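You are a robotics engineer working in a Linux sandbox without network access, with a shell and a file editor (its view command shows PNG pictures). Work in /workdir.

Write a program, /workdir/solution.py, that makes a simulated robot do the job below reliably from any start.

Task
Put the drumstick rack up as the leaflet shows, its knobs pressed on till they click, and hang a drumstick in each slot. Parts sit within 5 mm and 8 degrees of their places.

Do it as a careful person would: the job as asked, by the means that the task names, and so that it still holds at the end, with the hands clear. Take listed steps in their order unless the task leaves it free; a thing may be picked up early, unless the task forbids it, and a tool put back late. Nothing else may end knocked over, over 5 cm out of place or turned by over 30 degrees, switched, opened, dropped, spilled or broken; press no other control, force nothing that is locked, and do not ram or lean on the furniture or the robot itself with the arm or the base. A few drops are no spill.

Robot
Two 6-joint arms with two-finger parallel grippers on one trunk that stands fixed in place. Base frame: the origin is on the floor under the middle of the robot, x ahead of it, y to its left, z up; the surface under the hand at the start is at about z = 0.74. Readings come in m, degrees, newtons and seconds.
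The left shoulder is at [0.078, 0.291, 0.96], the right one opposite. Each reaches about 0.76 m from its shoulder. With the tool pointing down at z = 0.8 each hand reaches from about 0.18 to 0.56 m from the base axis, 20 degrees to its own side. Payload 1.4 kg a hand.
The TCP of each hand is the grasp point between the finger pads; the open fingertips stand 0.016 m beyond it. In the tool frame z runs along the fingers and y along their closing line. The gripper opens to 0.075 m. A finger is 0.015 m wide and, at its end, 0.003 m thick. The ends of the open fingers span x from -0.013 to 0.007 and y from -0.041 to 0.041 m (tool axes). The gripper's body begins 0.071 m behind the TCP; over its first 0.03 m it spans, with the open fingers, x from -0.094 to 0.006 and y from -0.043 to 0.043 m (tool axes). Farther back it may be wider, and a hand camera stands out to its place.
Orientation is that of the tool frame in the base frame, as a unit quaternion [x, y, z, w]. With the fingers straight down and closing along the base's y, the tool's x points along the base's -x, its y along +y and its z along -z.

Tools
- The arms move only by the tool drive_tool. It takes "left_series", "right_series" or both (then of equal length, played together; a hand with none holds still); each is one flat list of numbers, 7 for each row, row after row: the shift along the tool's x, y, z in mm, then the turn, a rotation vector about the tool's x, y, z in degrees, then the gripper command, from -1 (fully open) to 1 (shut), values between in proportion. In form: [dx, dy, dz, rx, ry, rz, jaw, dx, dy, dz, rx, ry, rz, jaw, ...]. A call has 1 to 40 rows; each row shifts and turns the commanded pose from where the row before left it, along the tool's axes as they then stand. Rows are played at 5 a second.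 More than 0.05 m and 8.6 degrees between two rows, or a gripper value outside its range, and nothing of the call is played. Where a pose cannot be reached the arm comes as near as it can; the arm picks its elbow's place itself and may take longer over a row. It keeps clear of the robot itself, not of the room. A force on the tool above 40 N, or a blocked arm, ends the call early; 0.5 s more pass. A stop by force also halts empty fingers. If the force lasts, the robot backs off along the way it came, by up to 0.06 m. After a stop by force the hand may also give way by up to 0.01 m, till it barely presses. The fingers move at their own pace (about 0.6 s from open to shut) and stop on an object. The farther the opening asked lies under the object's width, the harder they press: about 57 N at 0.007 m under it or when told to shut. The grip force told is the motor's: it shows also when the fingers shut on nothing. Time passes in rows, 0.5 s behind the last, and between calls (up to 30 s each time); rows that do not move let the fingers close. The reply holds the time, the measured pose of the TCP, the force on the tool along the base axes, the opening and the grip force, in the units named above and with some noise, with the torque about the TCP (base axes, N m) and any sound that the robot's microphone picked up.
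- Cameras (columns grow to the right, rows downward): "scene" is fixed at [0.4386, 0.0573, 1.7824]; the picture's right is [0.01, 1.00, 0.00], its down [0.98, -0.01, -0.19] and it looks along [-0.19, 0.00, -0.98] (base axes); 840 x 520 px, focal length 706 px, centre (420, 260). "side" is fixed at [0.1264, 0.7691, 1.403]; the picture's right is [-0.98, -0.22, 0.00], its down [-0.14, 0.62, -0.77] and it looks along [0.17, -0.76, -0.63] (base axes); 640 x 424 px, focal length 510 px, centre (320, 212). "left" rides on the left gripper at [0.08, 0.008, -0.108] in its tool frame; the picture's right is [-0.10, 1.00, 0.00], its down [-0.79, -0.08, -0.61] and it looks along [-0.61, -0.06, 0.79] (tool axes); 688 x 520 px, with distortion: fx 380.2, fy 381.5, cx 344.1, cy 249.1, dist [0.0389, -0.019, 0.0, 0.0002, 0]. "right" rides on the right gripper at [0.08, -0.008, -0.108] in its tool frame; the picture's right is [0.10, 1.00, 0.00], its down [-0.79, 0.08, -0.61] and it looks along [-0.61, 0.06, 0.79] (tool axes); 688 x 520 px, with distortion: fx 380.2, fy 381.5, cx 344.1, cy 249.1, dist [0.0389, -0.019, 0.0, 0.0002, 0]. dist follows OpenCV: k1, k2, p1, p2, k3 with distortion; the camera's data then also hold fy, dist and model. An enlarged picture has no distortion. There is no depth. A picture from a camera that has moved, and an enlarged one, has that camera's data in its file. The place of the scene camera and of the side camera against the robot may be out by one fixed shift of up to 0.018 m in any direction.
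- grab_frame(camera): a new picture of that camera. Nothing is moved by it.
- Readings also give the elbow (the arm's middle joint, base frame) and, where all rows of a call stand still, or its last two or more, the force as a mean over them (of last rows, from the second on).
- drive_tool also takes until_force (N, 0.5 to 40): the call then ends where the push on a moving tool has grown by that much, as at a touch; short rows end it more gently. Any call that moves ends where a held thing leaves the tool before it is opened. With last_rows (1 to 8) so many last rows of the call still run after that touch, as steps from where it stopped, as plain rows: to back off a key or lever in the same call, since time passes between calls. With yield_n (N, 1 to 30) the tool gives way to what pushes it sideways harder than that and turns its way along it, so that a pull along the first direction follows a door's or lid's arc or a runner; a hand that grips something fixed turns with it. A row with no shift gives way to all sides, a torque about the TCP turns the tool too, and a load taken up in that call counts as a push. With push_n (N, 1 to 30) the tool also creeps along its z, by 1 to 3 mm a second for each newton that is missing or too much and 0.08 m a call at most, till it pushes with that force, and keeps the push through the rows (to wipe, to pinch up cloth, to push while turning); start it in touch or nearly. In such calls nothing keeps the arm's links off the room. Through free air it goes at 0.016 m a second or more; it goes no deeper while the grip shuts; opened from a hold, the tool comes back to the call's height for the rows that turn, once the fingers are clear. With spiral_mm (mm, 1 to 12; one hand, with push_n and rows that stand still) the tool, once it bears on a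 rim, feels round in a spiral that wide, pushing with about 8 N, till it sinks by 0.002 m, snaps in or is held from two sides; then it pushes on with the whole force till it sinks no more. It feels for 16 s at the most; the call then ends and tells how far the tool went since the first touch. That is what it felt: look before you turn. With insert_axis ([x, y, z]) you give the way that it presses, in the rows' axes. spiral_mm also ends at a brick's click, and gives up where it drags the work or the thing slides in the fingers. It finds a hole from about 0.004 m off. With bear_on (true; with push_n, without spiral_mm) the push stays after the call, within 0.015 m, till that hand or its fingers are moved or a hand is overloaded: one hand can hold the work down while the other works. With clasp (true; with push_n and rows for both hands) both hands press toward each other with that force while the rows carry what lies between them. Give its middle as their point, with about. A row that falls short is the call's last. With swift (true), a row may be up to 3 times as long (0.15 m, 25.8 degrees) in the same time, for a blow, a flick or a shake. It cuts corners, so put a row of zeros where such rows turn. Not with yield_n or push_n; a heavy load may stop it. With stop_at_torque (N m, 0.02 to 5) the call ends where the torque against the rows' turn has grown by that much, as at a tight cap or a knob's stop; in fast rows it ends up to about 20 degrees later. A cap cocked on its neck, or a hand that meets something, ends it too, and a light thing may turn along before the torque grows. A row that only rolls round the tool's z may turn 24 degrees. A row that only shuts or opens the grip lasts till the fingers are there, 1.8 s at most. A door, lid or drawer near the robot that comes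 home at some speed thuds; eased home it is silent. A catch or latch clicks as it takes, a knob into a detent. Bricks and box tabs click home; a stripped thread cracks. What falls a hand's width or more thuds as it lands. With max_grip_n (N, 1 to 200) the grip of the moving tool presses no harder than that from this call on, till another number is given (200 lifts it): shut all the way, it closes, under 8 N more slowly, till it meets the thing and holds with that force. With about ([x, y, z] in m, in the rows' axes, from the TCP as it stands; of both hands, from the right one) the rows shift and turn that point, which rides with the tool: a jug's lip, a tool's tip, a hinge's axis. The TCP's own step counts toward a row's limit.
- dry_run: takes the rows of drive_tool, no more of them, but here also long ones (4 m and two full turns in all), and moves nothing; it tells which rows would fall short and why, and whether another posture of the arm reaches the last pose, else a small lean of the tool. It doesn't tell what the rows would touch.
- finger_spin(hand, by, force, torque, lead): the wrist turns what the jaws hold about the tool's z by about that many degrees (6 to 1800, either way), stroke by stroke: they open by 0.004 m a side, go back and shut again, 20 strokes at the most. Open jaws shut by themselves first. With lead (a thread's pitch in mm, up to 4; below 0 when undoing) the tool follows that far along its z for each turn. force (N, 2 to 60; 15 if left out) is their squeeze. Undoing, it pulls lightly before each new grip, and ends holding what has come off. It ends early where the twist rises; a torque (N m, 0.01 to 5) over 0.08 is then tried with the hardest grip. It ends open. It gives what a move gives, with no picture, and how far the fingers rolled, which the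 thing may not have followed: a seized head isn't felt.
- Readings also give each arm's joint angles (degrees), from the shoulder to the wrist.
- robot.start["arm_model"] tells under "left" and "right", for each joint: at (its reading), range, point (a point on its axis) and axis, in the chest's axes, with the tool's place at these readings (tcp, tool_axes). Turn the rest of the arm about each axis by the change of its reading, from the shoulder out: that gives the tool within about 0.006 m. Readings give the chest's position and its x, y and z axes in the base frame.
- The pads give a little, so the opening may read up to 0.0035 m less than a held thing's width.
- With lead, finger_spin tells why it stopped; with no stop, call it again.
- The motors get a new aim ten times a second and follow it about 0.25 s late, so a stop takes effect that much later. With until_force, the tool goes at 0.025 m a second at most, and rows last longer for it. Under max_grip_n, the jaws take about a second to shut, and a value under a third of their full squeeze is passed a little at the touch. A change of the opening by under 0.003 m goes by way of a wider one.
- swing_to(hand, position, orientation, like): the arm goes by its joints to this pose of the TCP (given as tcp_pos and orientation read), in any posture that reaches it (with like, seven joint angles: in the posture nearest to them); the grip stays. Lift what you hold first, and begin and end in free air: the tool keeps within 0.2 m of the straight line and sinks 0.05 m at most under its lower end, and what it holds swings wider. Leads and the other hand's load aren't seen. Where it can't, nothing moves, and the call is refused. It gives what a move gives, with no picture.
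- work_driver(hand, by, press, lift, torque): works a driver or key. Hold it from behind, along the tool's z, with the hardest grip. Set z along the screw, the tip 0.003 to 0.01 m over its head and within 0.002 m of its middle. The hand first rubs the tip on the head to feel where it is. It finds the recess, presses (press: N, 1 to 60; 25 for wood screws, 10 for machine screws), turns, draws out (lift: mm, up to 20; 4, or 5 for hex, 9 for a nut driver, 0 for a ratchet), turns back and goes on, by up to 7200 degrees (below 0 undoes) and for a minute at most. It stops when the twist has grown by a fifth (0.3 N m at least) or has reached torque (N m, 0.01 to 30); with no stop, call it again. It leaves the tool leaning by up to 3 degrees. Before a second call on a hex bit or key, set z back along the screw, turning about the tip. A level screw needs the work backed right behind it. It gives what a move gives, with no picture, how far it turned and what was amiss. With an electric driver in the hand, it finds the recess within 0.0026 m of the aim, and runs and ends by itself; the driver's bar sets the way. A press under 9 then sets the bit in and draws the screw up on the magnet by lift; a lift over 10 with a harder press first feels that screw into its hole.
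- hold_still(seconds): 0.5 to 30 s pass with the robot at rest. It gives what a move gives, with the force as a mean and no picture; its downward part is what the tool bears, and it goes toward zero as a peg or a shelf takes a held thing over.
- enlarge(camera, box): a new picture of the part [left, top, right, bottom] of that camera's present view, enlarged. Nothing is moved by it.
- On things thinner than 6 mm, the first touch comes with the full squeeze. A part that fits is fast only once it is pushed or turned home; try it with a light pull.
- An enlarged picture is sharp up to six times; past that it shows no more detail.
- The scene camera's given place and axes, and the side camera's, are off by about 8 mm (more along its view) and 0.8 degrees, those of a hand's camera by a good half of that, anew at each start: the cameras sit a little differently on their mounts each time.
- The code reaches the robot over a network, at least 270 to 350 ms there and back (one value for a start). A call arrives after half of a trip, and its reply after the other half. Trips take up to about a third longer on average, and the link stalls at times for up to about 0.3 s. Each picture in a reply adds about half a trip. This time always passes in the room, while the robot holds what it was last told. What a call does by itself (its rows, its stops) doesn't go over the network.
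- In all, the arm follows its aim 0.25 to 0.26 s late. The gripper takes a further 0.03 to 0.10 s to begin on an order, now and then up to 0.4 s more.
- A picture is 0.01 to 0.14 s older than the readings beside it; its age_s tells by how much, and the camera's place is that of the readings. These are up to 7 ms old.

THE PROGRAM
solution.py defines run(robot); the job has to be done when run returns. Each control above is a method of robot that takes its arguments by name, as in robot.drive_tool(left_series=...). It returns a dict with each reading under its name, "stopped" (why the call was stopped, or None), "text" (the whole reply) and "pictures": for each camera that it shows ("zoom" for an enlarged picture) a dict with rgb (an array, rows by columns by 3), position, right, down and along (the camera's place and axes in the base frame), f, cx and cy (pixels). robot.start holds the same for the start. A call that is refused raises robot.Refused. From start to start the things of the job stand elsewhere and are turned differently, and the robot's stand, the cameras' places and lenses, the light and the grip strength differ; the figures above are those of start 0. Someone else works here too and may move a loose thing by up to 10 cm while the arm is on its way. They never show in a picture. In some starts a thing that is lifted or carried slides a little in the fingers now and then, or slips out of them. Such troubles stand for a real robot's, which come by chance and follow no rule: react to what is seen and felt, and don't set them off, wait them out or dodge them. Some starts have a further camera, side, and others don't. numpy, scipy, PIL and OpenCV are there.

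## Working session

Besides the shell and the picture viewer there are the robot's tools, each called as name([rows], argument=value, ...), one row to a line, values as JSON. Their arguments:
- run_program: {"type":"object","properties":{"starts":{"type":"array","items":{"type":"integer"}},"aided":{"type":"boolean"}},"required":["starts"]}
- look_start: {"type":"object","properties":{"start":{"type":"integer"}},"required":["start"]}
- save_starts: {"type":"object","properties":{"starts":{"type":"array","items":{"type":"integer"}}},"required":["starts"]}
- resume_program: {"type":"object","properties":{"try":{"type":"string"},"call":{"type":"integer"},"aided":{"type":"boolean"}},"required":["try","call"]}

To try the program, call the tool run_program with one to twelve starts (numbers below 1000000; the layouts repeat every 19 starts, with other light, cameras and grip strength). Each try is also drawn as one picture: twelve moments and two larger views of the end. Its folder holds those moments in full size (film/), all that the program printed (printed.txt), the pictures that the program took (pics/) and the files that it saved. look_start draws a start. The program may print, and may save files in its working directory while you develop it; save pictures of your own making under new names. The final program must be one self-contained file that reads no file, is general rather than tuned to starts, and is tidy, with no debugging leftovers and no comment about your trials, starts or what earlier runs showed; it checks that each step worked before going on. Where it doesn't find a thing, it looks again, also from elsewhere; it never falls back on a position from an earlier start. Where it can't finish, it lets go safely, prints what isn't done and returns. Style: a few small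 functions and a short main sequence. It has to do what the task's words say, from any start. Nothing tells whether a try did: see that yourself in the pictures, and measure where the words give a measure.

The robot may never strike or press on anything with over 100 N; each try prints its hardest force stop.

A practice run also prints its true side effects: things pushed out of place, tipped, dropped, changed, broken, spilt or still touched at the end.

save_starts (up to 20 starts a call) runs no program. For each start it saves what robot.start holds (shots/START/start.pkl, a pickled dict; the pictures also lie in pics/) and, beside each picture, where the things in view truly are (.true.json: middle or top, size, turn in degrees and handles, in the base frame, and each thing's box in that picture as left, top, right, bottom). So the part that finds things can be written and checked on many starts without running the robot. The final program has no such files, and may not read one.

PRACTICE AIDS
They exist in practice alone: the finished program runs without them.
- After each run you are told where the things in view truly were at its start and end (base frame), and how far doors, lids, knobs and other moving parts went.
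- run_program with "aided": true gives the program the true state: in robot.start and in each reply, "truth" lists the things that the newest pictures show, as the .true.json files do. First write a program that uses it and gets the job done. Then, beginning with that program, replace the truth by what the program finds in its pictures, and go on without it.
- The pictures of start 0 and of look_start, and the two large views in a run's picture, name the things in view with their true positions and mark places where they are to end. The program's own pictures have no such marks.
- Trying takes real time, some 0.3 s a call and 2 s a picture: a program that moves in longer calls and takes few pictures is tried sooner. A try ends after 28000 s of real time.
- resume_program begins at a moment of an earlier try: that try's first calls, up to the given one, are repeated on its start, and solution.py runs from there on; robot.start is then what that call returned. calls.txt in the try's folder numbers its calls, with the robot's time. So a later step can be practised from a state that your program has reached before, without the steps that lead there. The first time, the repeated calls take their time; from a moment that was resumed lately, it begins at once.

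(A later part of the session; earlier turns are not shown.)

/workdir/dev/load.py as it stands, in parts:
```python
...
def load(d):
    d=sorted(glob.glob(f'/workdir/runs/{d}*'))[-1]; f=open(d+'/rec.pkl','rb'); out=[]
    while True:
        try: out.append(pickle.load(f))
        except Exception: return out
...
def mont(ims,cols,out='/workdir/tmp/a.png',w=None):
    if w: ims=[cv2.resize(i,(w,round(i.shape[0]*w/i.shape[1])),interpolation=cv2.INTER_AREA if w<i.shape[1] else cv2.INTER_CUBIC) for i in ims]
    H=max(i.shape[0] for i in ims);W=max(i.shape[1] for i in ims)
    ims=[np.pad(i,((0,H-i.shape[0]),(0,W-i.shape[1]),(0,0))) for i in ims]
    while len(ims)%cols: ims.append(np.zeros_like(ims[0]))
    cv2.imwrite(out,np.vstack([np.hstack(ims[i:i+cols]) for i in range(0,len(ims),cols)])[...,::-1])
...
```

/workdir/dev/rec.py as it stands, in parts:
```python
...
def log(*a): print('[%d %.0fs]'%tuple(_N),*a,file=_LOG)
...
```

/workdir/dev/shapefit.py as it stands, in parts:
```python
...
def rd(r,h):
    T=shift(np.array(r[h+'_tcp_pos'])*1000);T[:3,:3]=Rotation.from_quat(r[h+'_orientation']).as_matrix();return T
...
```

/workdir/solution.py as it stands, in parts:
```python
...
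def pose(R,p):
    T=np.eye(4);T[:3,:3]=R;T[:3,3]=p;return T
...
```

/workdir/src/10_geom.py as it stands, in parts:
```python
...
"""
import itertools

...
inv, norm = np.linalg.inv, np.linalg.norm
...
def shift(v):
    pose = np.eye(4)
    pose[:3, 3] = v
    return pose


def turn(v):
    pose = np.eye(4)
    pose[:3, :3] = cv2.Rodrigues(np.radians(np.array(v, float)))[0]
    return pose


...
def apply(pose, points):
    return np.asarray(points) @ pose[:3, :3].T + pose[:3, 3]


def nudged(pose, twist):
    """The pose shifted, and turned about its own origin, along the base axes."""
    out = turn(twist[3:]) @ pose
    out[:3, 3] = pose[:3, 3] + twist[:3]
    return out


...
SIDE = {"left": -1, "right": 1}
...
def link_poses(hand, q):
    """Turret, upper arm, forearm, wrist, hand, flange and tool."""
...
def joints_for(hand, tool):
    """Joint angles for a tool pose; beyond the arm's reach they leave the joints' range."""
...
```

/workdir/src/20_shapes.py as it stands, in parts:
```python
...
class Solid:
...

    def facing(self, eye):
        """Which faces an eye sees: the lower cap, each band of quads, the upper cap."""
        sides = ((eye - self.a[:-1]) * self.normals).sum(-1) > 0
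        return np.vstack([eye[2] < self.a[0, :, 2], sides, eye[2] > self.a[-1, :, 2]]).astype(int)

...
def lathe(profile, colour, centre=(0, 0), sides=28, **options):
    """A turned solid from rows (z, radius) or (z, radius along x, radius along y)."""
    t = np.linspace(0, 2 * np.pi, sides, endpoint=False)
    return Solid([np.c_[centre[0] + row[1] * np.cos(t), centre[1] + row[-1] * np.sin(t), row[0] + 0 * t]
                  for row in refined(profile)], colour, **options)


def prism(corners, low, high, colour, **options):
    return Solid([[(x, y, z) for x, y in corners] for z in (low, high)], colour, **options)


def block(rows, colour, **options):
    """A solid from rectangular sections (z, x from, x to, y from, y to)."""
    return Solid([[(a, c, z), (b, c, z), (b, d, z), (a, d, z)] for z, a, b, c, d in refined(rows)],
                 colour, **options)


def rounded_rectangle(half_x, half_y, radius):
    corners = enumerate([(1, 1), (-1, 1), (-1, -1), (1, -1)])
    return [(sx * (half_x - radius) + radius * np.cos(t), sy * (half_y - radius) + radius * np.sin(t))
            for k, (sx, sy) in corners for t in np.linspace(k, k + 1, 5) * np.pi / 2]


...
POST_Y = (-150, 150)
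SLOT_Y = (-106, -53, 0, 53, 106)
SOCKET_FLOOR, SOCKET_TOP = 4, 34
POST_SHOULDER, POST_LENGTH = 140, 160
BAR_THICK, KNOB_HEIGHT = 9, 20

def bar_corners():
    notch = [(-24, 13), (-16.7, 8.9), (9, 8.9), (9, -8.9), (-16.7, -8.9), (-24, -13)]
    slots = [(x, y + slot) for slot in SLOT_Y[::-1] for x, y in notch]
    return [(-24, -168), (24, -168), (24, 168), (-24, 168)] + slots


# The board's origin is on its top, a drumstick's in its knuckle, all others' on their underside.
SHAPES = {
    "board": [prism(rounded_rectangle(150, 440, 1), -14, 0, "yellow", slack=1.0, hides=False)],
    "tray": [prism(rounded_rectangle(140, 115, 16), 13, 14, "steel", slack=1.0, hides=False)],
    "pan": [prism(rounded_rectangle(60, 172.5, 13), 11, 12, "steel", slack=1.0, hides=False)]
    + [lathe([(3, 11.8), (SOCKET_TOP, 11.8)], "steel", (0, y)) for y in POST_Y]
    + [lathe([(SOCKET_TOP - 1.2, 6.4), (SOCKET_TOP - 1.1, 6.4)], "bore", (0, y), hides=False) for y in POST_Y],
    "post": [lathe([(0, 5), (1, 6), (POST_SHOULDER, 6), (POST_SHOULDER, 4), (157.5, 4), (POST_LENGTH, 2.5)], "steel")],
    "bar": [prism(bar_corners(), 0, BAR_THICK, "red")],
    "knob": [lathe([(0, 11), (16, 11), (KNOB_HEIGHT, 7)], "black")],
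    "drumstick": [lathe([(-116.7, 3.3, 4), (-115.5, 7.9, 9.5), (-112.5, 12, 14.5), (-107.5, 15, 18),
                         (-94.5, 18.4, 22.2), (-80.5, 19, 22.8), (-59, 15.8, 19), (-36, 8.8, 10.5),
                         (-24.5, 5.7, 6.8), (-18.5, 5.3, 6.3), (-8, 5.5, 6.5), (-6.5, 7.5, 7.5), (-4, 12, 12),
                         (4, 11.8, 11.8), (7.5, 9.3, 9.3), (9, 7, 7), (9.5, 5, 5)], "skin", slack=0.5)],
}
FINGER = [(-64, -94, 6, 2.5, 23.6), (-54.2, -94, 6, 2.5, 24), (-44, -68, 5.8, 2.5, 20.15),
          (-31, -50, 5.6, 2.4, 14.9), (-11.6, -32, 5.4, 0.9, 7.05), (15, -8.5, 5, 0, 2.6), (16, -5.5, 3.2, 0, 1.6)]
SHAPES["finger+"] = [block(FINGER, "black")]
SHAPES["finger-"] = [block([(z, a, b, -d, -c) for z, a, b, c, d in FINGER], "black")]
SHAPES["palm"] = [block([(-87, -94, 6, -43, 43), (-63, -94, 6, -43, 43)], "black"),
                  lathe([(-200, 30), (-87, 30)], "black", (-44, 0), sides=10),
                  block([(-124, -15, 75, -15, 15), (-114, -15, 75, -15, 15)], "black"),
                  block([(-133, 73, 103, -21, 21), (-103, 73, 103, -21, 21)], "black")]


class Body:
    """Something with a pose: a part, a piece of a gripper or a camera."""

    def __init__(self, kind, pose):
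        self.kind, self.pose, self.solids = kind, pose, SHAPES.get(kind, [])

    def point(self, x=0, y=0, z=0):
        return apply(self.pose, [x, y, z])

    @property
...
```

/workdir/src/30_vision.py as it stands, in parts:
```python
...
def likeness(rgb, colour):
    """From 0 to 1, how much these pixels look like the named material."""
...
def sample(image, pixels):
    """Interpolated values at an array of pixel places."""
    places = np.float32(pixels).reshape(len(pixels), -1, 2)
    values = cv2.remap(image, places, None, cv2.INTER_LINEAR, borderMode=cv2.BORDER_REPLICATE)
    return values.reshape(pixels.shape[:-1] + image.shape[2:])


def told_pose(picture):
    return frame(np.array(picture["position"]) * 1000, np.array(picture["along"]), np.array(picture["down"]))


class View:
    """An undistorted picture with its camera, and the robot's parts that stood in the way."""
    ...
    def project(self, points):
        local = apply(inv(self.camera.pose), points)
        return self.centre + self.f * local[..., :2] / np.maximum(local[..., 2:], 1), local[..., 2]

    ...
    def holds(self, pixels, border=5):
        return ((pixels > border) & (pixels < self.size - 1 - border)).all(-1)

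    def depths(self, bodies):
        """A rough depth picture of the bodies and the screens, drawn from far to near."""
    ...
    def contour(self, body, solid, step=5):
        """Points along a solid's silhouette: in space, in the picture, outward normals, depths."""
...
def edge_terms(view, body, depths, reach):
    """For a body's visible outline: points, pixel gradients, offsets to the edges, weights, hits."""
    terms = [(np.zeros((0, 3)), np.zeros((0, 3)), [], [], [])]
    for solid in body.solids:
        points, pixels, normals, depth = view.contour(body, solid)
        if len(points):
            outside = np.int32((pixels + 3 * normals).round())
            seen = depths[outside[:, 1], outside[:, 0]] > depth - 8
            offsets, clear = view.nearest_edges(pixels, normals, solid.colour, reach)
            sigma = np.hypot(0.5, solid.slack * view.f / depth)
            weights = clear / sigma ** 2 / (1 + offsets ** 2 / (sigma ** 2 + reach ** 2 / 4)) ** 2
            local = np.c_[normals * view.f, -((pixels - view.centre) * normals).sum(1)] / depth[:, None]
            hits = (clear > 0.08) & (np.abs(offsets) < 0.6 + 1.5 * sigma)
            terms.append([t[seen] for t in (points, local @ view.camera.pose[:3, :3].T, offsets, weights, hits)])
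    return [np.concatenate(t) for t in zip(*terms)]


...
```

```bash
cd /workdir
python3 - <<'E'
s=open('/workdir/src/20_shapes.py').read()
a=s.index('def bar_corners');
s=s[:a]+'''def bar_corners():
    notch = [(-23.8, 13), (-16.7, 8.95), (9, 8.95), (9, -8.95), (-16.7, -8.95), (-23.8, -13)]
    slots = [(x, y + slot) for slot in SLOT_Y[::-1] for x, y in notch]
    return [(-23.8, -167.7), (23.8, -167.7), (23.8, 167.7), (-23.8, 167.7)] + slots


# The board's origin is on its top, a drumstick's in its knuckle, other parts' on their underside.
SHAPES = {
    "board": [prism(rounded_rectangle(149.6, 439.4, 1), -14, -1.8, "yellow", slack=1.0, hides=False)],
    "tray": [prism(rounded_rectangle(140.2, 115.2, 14.5), 12.7, 12.8, "steel", slack=1.5, hides=False)],
    "pan": [prism(rounded_rectangle(60, 172.2, 12), 14.9, 15, "steel", slack=1.0, hides=False)]
    + [lathe([(3.6, 11.7), (SOCKET_TOP, 11.7)], "steel", (0, y)) for y in POST_Y]
    + [lathe([(32.5, 6.2), (32.6, 6.2)], "bore", (0, y), hides=False) for y in POST_Y],
    "post": [lathe([(0, 5), (1, 6), (POST_SHOULDER, 6), (POST_SHOULDER, 4), (157.5, 4), (POST_LENGTH, 2.5)],
                   "steel")],
    "bar": [prism(bar_corners(), 0, BAR_THICK, "red")],
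    "knob": [lathe([(0, 11), (16, 11), (KNOB_HEIGHT, 7)], "black")],
    "drumstick": [lathe([(-116.7, 3.3, 4), (-115.5, 7.9, 9.5), (-112.5, 12, 14.5), (-107.5, 15, 18),
                         (-94.5, 18.4, 22.2), (-80.5, 19, 22.8), (-59, 15.8, 19), (-36, 8.8, 10.5),
                         (-24.5, 5.7, 6.8), (-18.5, 5.3, 6.3), (-8, 5.5, 6.5), (-6.5, 7.5, 7.5), (-4, 12, 12),
                         (4, 11.8, 11.8), (7.5, 9.3, 9.3), (9, 7, 7), (9.5, 5, 5)], "skin", slack=0.5)],
    "upper arm": [block([(-35, -36, 36, -45, 45), (300, -36, 36, -45, 45)])],
    "forearm": [block([(25, a, a + 70, -42, 42), (95, a, a + 70, -42, 42)]) for a in range(0, 280, 70)],
    "wrist": [block([(-32, -32, 40, -38, 38), (30, -32, 106, -38, 38), (92, 0, 106, -32, 32)])],
    "palm": [block([(-87, -94, 7, -43, 43), (-63, -94, 7, -43, 43)]),
             lathe([(-200, 31), (-87, 31)], None, (-44, 0), sides=10),
             block([(-124, -15, 75, -15, 15), (-114, -15, 75, -15, 15)]),
             block([(-133, 73, 103, -21, 21), (-103, 73, 103, -21, 21)])],
}
FINGER = [(-64, -93, 7.5, 2.5, 23.6), (-54.2, -93, 7.5, 2.5, 24), (-44, -66.5, 7.3, 2.5, 20.15),
          (-31, -48.5, 7.1, 2.4, 14.9), (-11.6, -30.5, 6.9, 0.9, 7.05), (15, -7, 6.5, 0, 2.6), (16, -4, 4.7, 0, 1.6)]


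class Body:
    """Something with a pose: a part, a piece of an arm or a camera."""

    def __init__(self, kind, pose, solids=None):
        self.kind, self.pose, self.solids = kind, pose, solids or SHAPES.get(kind, [])

    def point(self, x=0, y=0, z=0):
        return apply(self.pose, [x, y, z])

    @property
    def axis(self):
        return self.pose[:3, 2]

    def cloud(self):
        return apply(self.pose, np.vstack([solid.cloud for solid in self.solids]))


@functools.cache
def gripper_solids(opening):
    half = opening / 2
    return [block([(z, a, b, half + c, half + d) for z, a, b, c, d in FINGER], "black"),
            block([(z, a, b, -half - d, -half - c) for z, a, b, c, d in FINGER], "black"), *SHAPES["palm"]]


'''
s=s.replace('def block(rows, colour, **options)','def block(rows, colour=None, **options)')
s=s.replace('''    def facing(self, eye):''','''    @functools.cached_property
    def cloud(self):
        """Points on the rings, for judging clearances; sparse on the robot's bulky parts."""
        gap = 5 if self.colour else 18
        points = np.vstack([np.linspace(a, b, int(norm(b - a) / gap) + 2)
                            for a, b in zip(self.a.reshape(-1, 3), self.b.reshape(-1, 3))])
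        return points[np.unique((points / gap).round(), axis=0, return_index=True)[1]]

    def facing(self, eye):''')
open('/workdir/src/20_shapes.py','w').write(s)
s=open('/workdir/src/10_geom.py').read().replace('import itertools','import functools\nimport itertools');open('/workdir/src/10_geom.py','w').write(s)
s=open('/workdir/src/30_vision.py').read()
s=s.replace('''    for solid in body.solids:
        points, pixels, normals, depth = view.contour''','''    for solid in (s for s in body.solids if s.colour):
        points, pixels, normals, depth = view.contour''')
s+='''def search_camera(view, bodies, covariance):
    """Brings a poorly known camera near enough for a fit, by the colours beside the outlines."""
    random = np.random.default_rng(0)
    free = cv2.erode(np.float32(view.depths([]) > 1e4), np.ones((9, 9)))
    for gap in (14, 11, 8, 6, 4, 3):
        twists = random.multivariate_normal(np.zeros(6), covariance, 1500)
        axes = Rotation.from_rotvec(twists[:, 3:], degrees=True).as_matrix() @ view.camera.pose[:3, :3]
        score = np.zeros(len(twists))
        for body in bodies:
            colour = body.solids[0].colour
            points, _, normals, _ = view.contour(body, body.solids[0], 12)
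            if len(points):
                like = likeness(view.rgb, "yellow" if colour == "steel" else colour) - 0.5
                like = cv2.GaussianBlur(free * (-like if colour == "steel" else like), (0, 0), 0.6 * gap)
                local = (points - view.camera.point() - twists[:, None, :3]) @ axes
                pixels = view.centre + view.f * local[..., :2] / local[..., 2:]
                score += (sample(like, pixels - gap * normals) - sample(like, pixels + gap * normals)).sum(1)
        best = twists[np.argsort(score)[-40:]]
        view.camera.pose = nudged(view.camera.pose, best[-10:].mean(0))
        covariance = 1.2 * np.cov(best.T) + 0.05 * covariance


def edge_field(image):
    """Edge directions as doubled angles, weighted by a saturating edge strength."""
    dx, dy = (cv2.Sobel(image, cv2.CV_32F, k, 1 - k).reshape(*image.shape[:2], -1) for k in (1, 0))
    power = (dx * dx + dy * dy).mean(-1, keepdims=True)
    return np.dstack([(dx * dx - dy * dy).mean(-1), (2 * dx * dy).mean(-1)]) / (power + 30 ** 2)


def stencil(body, scale):
    """What edge_field and the colour map show around a body seen from above, as a kernel."""
    half = int(norm(body.cloud()[:, :2], axis=1).max() / scale) + 6
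    mask = np.zeros((8 * half + 4,) * 2, np.uint8)
    for face in [*body.solids[0].quads.reshape(-1, 4, 3), body.solids[0].a[0]]:
        cv2.fillPoly(mask, [np.int32(4 * (apply(body.pose, face)[:, :2] / scale + half) + 2)], 255)
    mask = cv2.GaussianBlur(cv2.resize(np.float32(mask), None, fx=0.25, fy=0.25, interpolation=cv2.INTER_AREA),
                            (0, 0), 0.6)
    edges = edge_field(mask / 15)
    inside = mask / 255
    around = cv2.dilate(inside, np.ones((7, 7))) - inside
    return np.dstack([edges / norm(edges, axis=2).sum(), 0.5 * inside / inside.sum() - 0.25 * around / around.sum()])


def spot(view, kind, rest, area, yaws, scale=2.0):
    """Likely poses, best first, of a thing that rests as given, anywhere in the area."""
    middle = np.array([0, 0, np.mean(Body(kind, rest).cloud()[:, 2])])
    xs, ys = (np.arange(low, high, scale) for low, high in area)
    grid = np.dstack(np.meshgrid(xs, ys) + (np.zeros((len(ys), len(xs))),)) + middle
    pixels, depth = view.project(grid)
    seen = view.holds(pixels) & (depth > 30) & (sample(cv2.erode(view.depths([]), np.ones((5, 5))), pixels) > 9e4)
    flat = sample(view.rgb, pixels)
    like = likeness(flat, SHAPES[kind][0].colour)
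    field = np.float32(np.dstack([edge_field(flat) * seen[..., None], np.where(seen, like, 0.4)]))
    best, best_yaw = np.full(seen.shape, -1, np.float32), np.zeros(seen.shape)
    for yaw in yaws:
        kernel = stencil(Body(kind, turn(Z * yaw) @ rest), scale)
        score = sum(cv2.filter2D(field[..., k], -1, kernel[..., k], borderType=cv2.BORDER_CONSTANT) for k in range(3))
        best_yaw[score > best] = yaw
        best = np.maximum(best, score)
    peaks = np.argwhere(best == cv2.dilate(best, np.ones((11, 11))))
    peaks = sorted(map(tuple, peaks), key=lambda peak: -best[peak])[:40]
    return [(best[peak], shift(grid[peak] - middle) @ turn(Z * best_yaw[peak]) @ rest) for peak in peaks]


'''
open('/workdir/src/30_vision.py','w').write(s)
E
cat > tmp/t.py <<'E'
import sys,time;sys.path.insert(0,'dev')
from shapefit import *
Ms=[]
ims=[]
for i in range(19):
    s=pickle.load(open(f'shots/{i}/start.pkl','rb'))
    m=s['arm_model']['left'];T=shift(np.array(m['tcp'])*1000+Z*960);T[:3,:3]=np.array(m['tool_axes']).T
    Ms.append((inv(T)@told_pose(s['pictures']['left']))[:3,1:].T.ravel())
    if i in (0,10,3):
      for c in ('scene','side'):
        p=s['pictures'][c];v=View(p,Body('camera',told_pose(p)));im=p['rgb'].copy()
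        for h in SIDE:
            L=link_poses(h,joints_for(h,rd(s,h)))
            for b in [Body('upper arm',L[1]),Body('forearm',L[2]),Body('wrist',L[3]),Body('gripper',L[6],gripper_solids(75))]:
                for so in b.solids:
                    for q in v.contour(b,so,3)[1]: cv2.circle(im,tuple(np.int32(q)),1,(0,255,0),-1)
        b=Body('p',np.eye(4),[block([(835,-125,135,-400,400),(893,-125,135,-400,400)])])
        for q in v.contour(b,b.solids[0],3)[1]: cv2.circle(im,tuple(np.int32(q)),1,(255,0,0),-1)
        ims.append(im)
print(np.mean(Ms,0).round(4).tolist(),np.std(Ms,0).round(4).tolist())
mont(ims[::2]+ims[1::2],3,w=640)
print([len(s.cloud) for s in gripper_solids(75)+SHAPES['wrist']+SHAPES['forearm']+SHAPES['drumstick']])
E
python3 tmp/t.py
```

```text
[-0.787, -0.0765, -0.6122, -0.6093, -0.0596, 0.7907, 79.9513, 7.8647, -107.5361] [0.0005, 0.001, 0.0006, 0.0006, 0.0008, 0.0005, 0.2023, 0.2215, 0.1121]
[209, 209, 36, 84, 28, 16, 170, 80, 80, 80, 80, 296]
```

View /workdir/tmp/a.png

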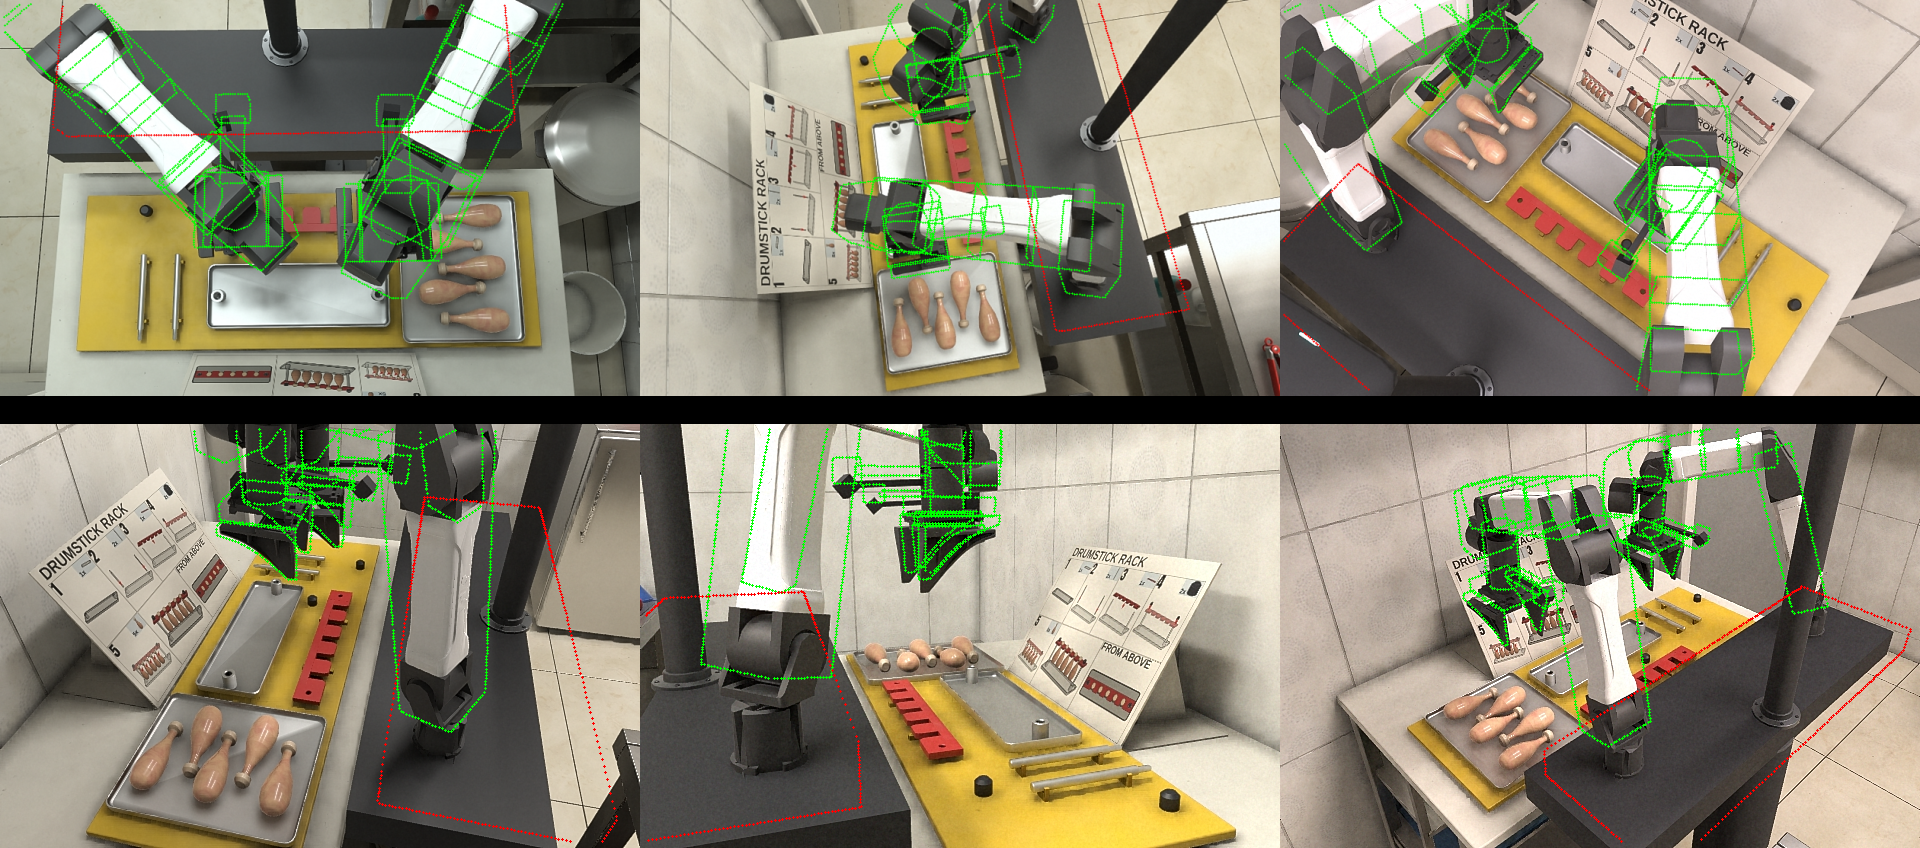

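```bash
cd /workdir; ls; ls src dev tmp runs; cat src/10_geom.py
```

```text
dev
pics
runs
shots
solution.py
src
start0
tmp
dev:
kin.py
load.py
rec.py
shapefit.py

runs:
002_start10
003_start10
003_start5
004_start0
005_start10
005_start5
006_start3
006_start5

src:
10_geom.py
20_shapes.py
30_vision.py

tmp:
a.png
b.png
err.py
exp.py
fing.py
kin0.py
loc.pkl
loc.py
loc2.pkl
loc2.py
mont.py
t.py
tab.py
"""Put up the drumstick rack: posts, slotted bar, knobs, then a drumstick in each slot.

The arms' readings are only roughly true, so every step is guided by the cameras: outline
models of the parts are fitted to the edges in the pictures, and each fit also refines a model
of the arms' errors. Lengths are in mm and angles in degrees; a twist is [shift, turn].
"""
import functools
import itertools

import cv2
import numpy as np
from scipy.linalg import block_diag
from scipy.spatial import cKDTree
from scipy.spatial.transform import Rotation

X, Y, Z = np.eye(3)
inv, norm = np.linalg.inv, np.linalg.norm


# ---------------------------------------------------------------- geometry

def unit(v):
    return v / (norm(v, axis=-1, keepdims=True) + 1e-12)


def shift(v):
    pose = np.eye(4)
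    pose[:3, 3] = v
    return pose


def turn(v):
    pose = np.eye(4)
    pose[:3, :3] = cv2.Rodrigues(np.radians(np.array(v, float)))[0]
    return pose


def frame(origin, z, y):
    """The pose at origin with this z axis, its y axis as near to y as can be."""
    pose, x = shift(origin), unit(np.cross(y, z))
    pose[:3, :3] = np.c_[x, np.cross(unit(z), x), unit(z)]
    return pose


def apply(pose, points):
    return np.asarray(points) @ pose[:3, :3].T + pose[:3, 3]


def nudged(pose, twist):
    """The pose shifted, and turned about its own origin, along the base axes."""
    out = turn(twist[3:]) @ pose
    out[:3, 3] = pose[:3, 3] + twist[:3]
    return out


def twist_between(start, end):
    spin = Rotation.from_matrix(end[:3, :3] @ start[:3, :3].T).as_rotvec(degrees=True)
    return np.r_[end[:3, 3] - start[:3, 3], spin]


def angle(a, b):
    return np.degrees(np.arccos(np.clip(unit(a) @ unit(b), -1, 1)))


def heading(v):
    return np.degrees(np.arctan2(v[1], v[0]))


def spread(*sigmas):
    return np.diag(np.square(sigmas, dtype=float))


def tool_pose(position, yaw=0, pitch=0, roll=0):
    """Fingers straight down, then raised by pitch toward the heading yaw."""
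    return shift(position) @ turn(Z * yaw) @ turn(Y * (180 - pitch)) @ turn(Z * roll)


# ---------------------------------------------------------------- kinematics

SIDE = {"left": -1, "right": 1}
JOINT_LOW = np.array([-148, -88, 22, -88, 2, -118])
JOINT_HIGH = np.array([173, 118, 175, 88, 178, 118])


def link_poses(hand, q):
    """Turret, upper arm, forearm, wrist, hand, flange and tool."""
    s = SIDE[hand]
    steps = [shift([60, -300 * s, 960]) @ turn(Z * s * q[0]), shift(X * 20) @ turn(Y * q[1]),
             shift(Z * 264) @ turn(Y * (q[2] - 90)), shift([245, 0, 60]) @ turn(Y * q[3]),
             shift(X * 74) @ turn(Z * s * (90 - q[4])), turn(X * s * q[5]),
             shift([166.3, 0, -44]) @ turn(Y * 90)]
    return list(itertools.accumulate(steps, np.matmul))


def joints_for(hand, tool):
    """Joint angles for a tool pose; beyond the arm's reach they leave the joints' range."""
    s = SIDE[hand]
    wrist = apply(tool, [-44, 0, -166.3]) - [60, -300 * s, 960]
    local = turn(-Z * heading(wrist)) @ tool
    dip, swing = np.arctan2(-local[2, 2], local[0, 2]), np.arcsin(np.clip(local[1, 2], -1, 1))
    rest = turn(-Z * np.degrees(swing)) @ turn(-Y * np.degrees(dip)) @ local
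    out, up = norm(wrist[:2]) - 20 - 74 * np.cos(dip), wrist[2] + 74 * np.sin(dip)
    upper, fore, crank = 264, np.hypot(245, 60), np.arctan2(60, 245)
    bend = np.arccos(np.clip((out ** 2 + up ** 2 - upper ** 2 - fore ** 2) / (2 * upper * fore), -1, 1))
    lean = np.arctan2(out, up) - np.arctan2(fore * np.sin(bend), upper + fore * np.cos(bend))
    q = [lean, bend + crank, dip - lean - bend - crank + np.pi / 2, np.pi / 2 - s * swing,
         s * np.arctan2(rest[2, 1], rest[1, 1])]
    return np.r_[s * heading(wrist), np.degrees(q)]


def joint_room(q):
    return min((q - JOINT_LOW).min(), (JOINT_HIGH - q).min())
```

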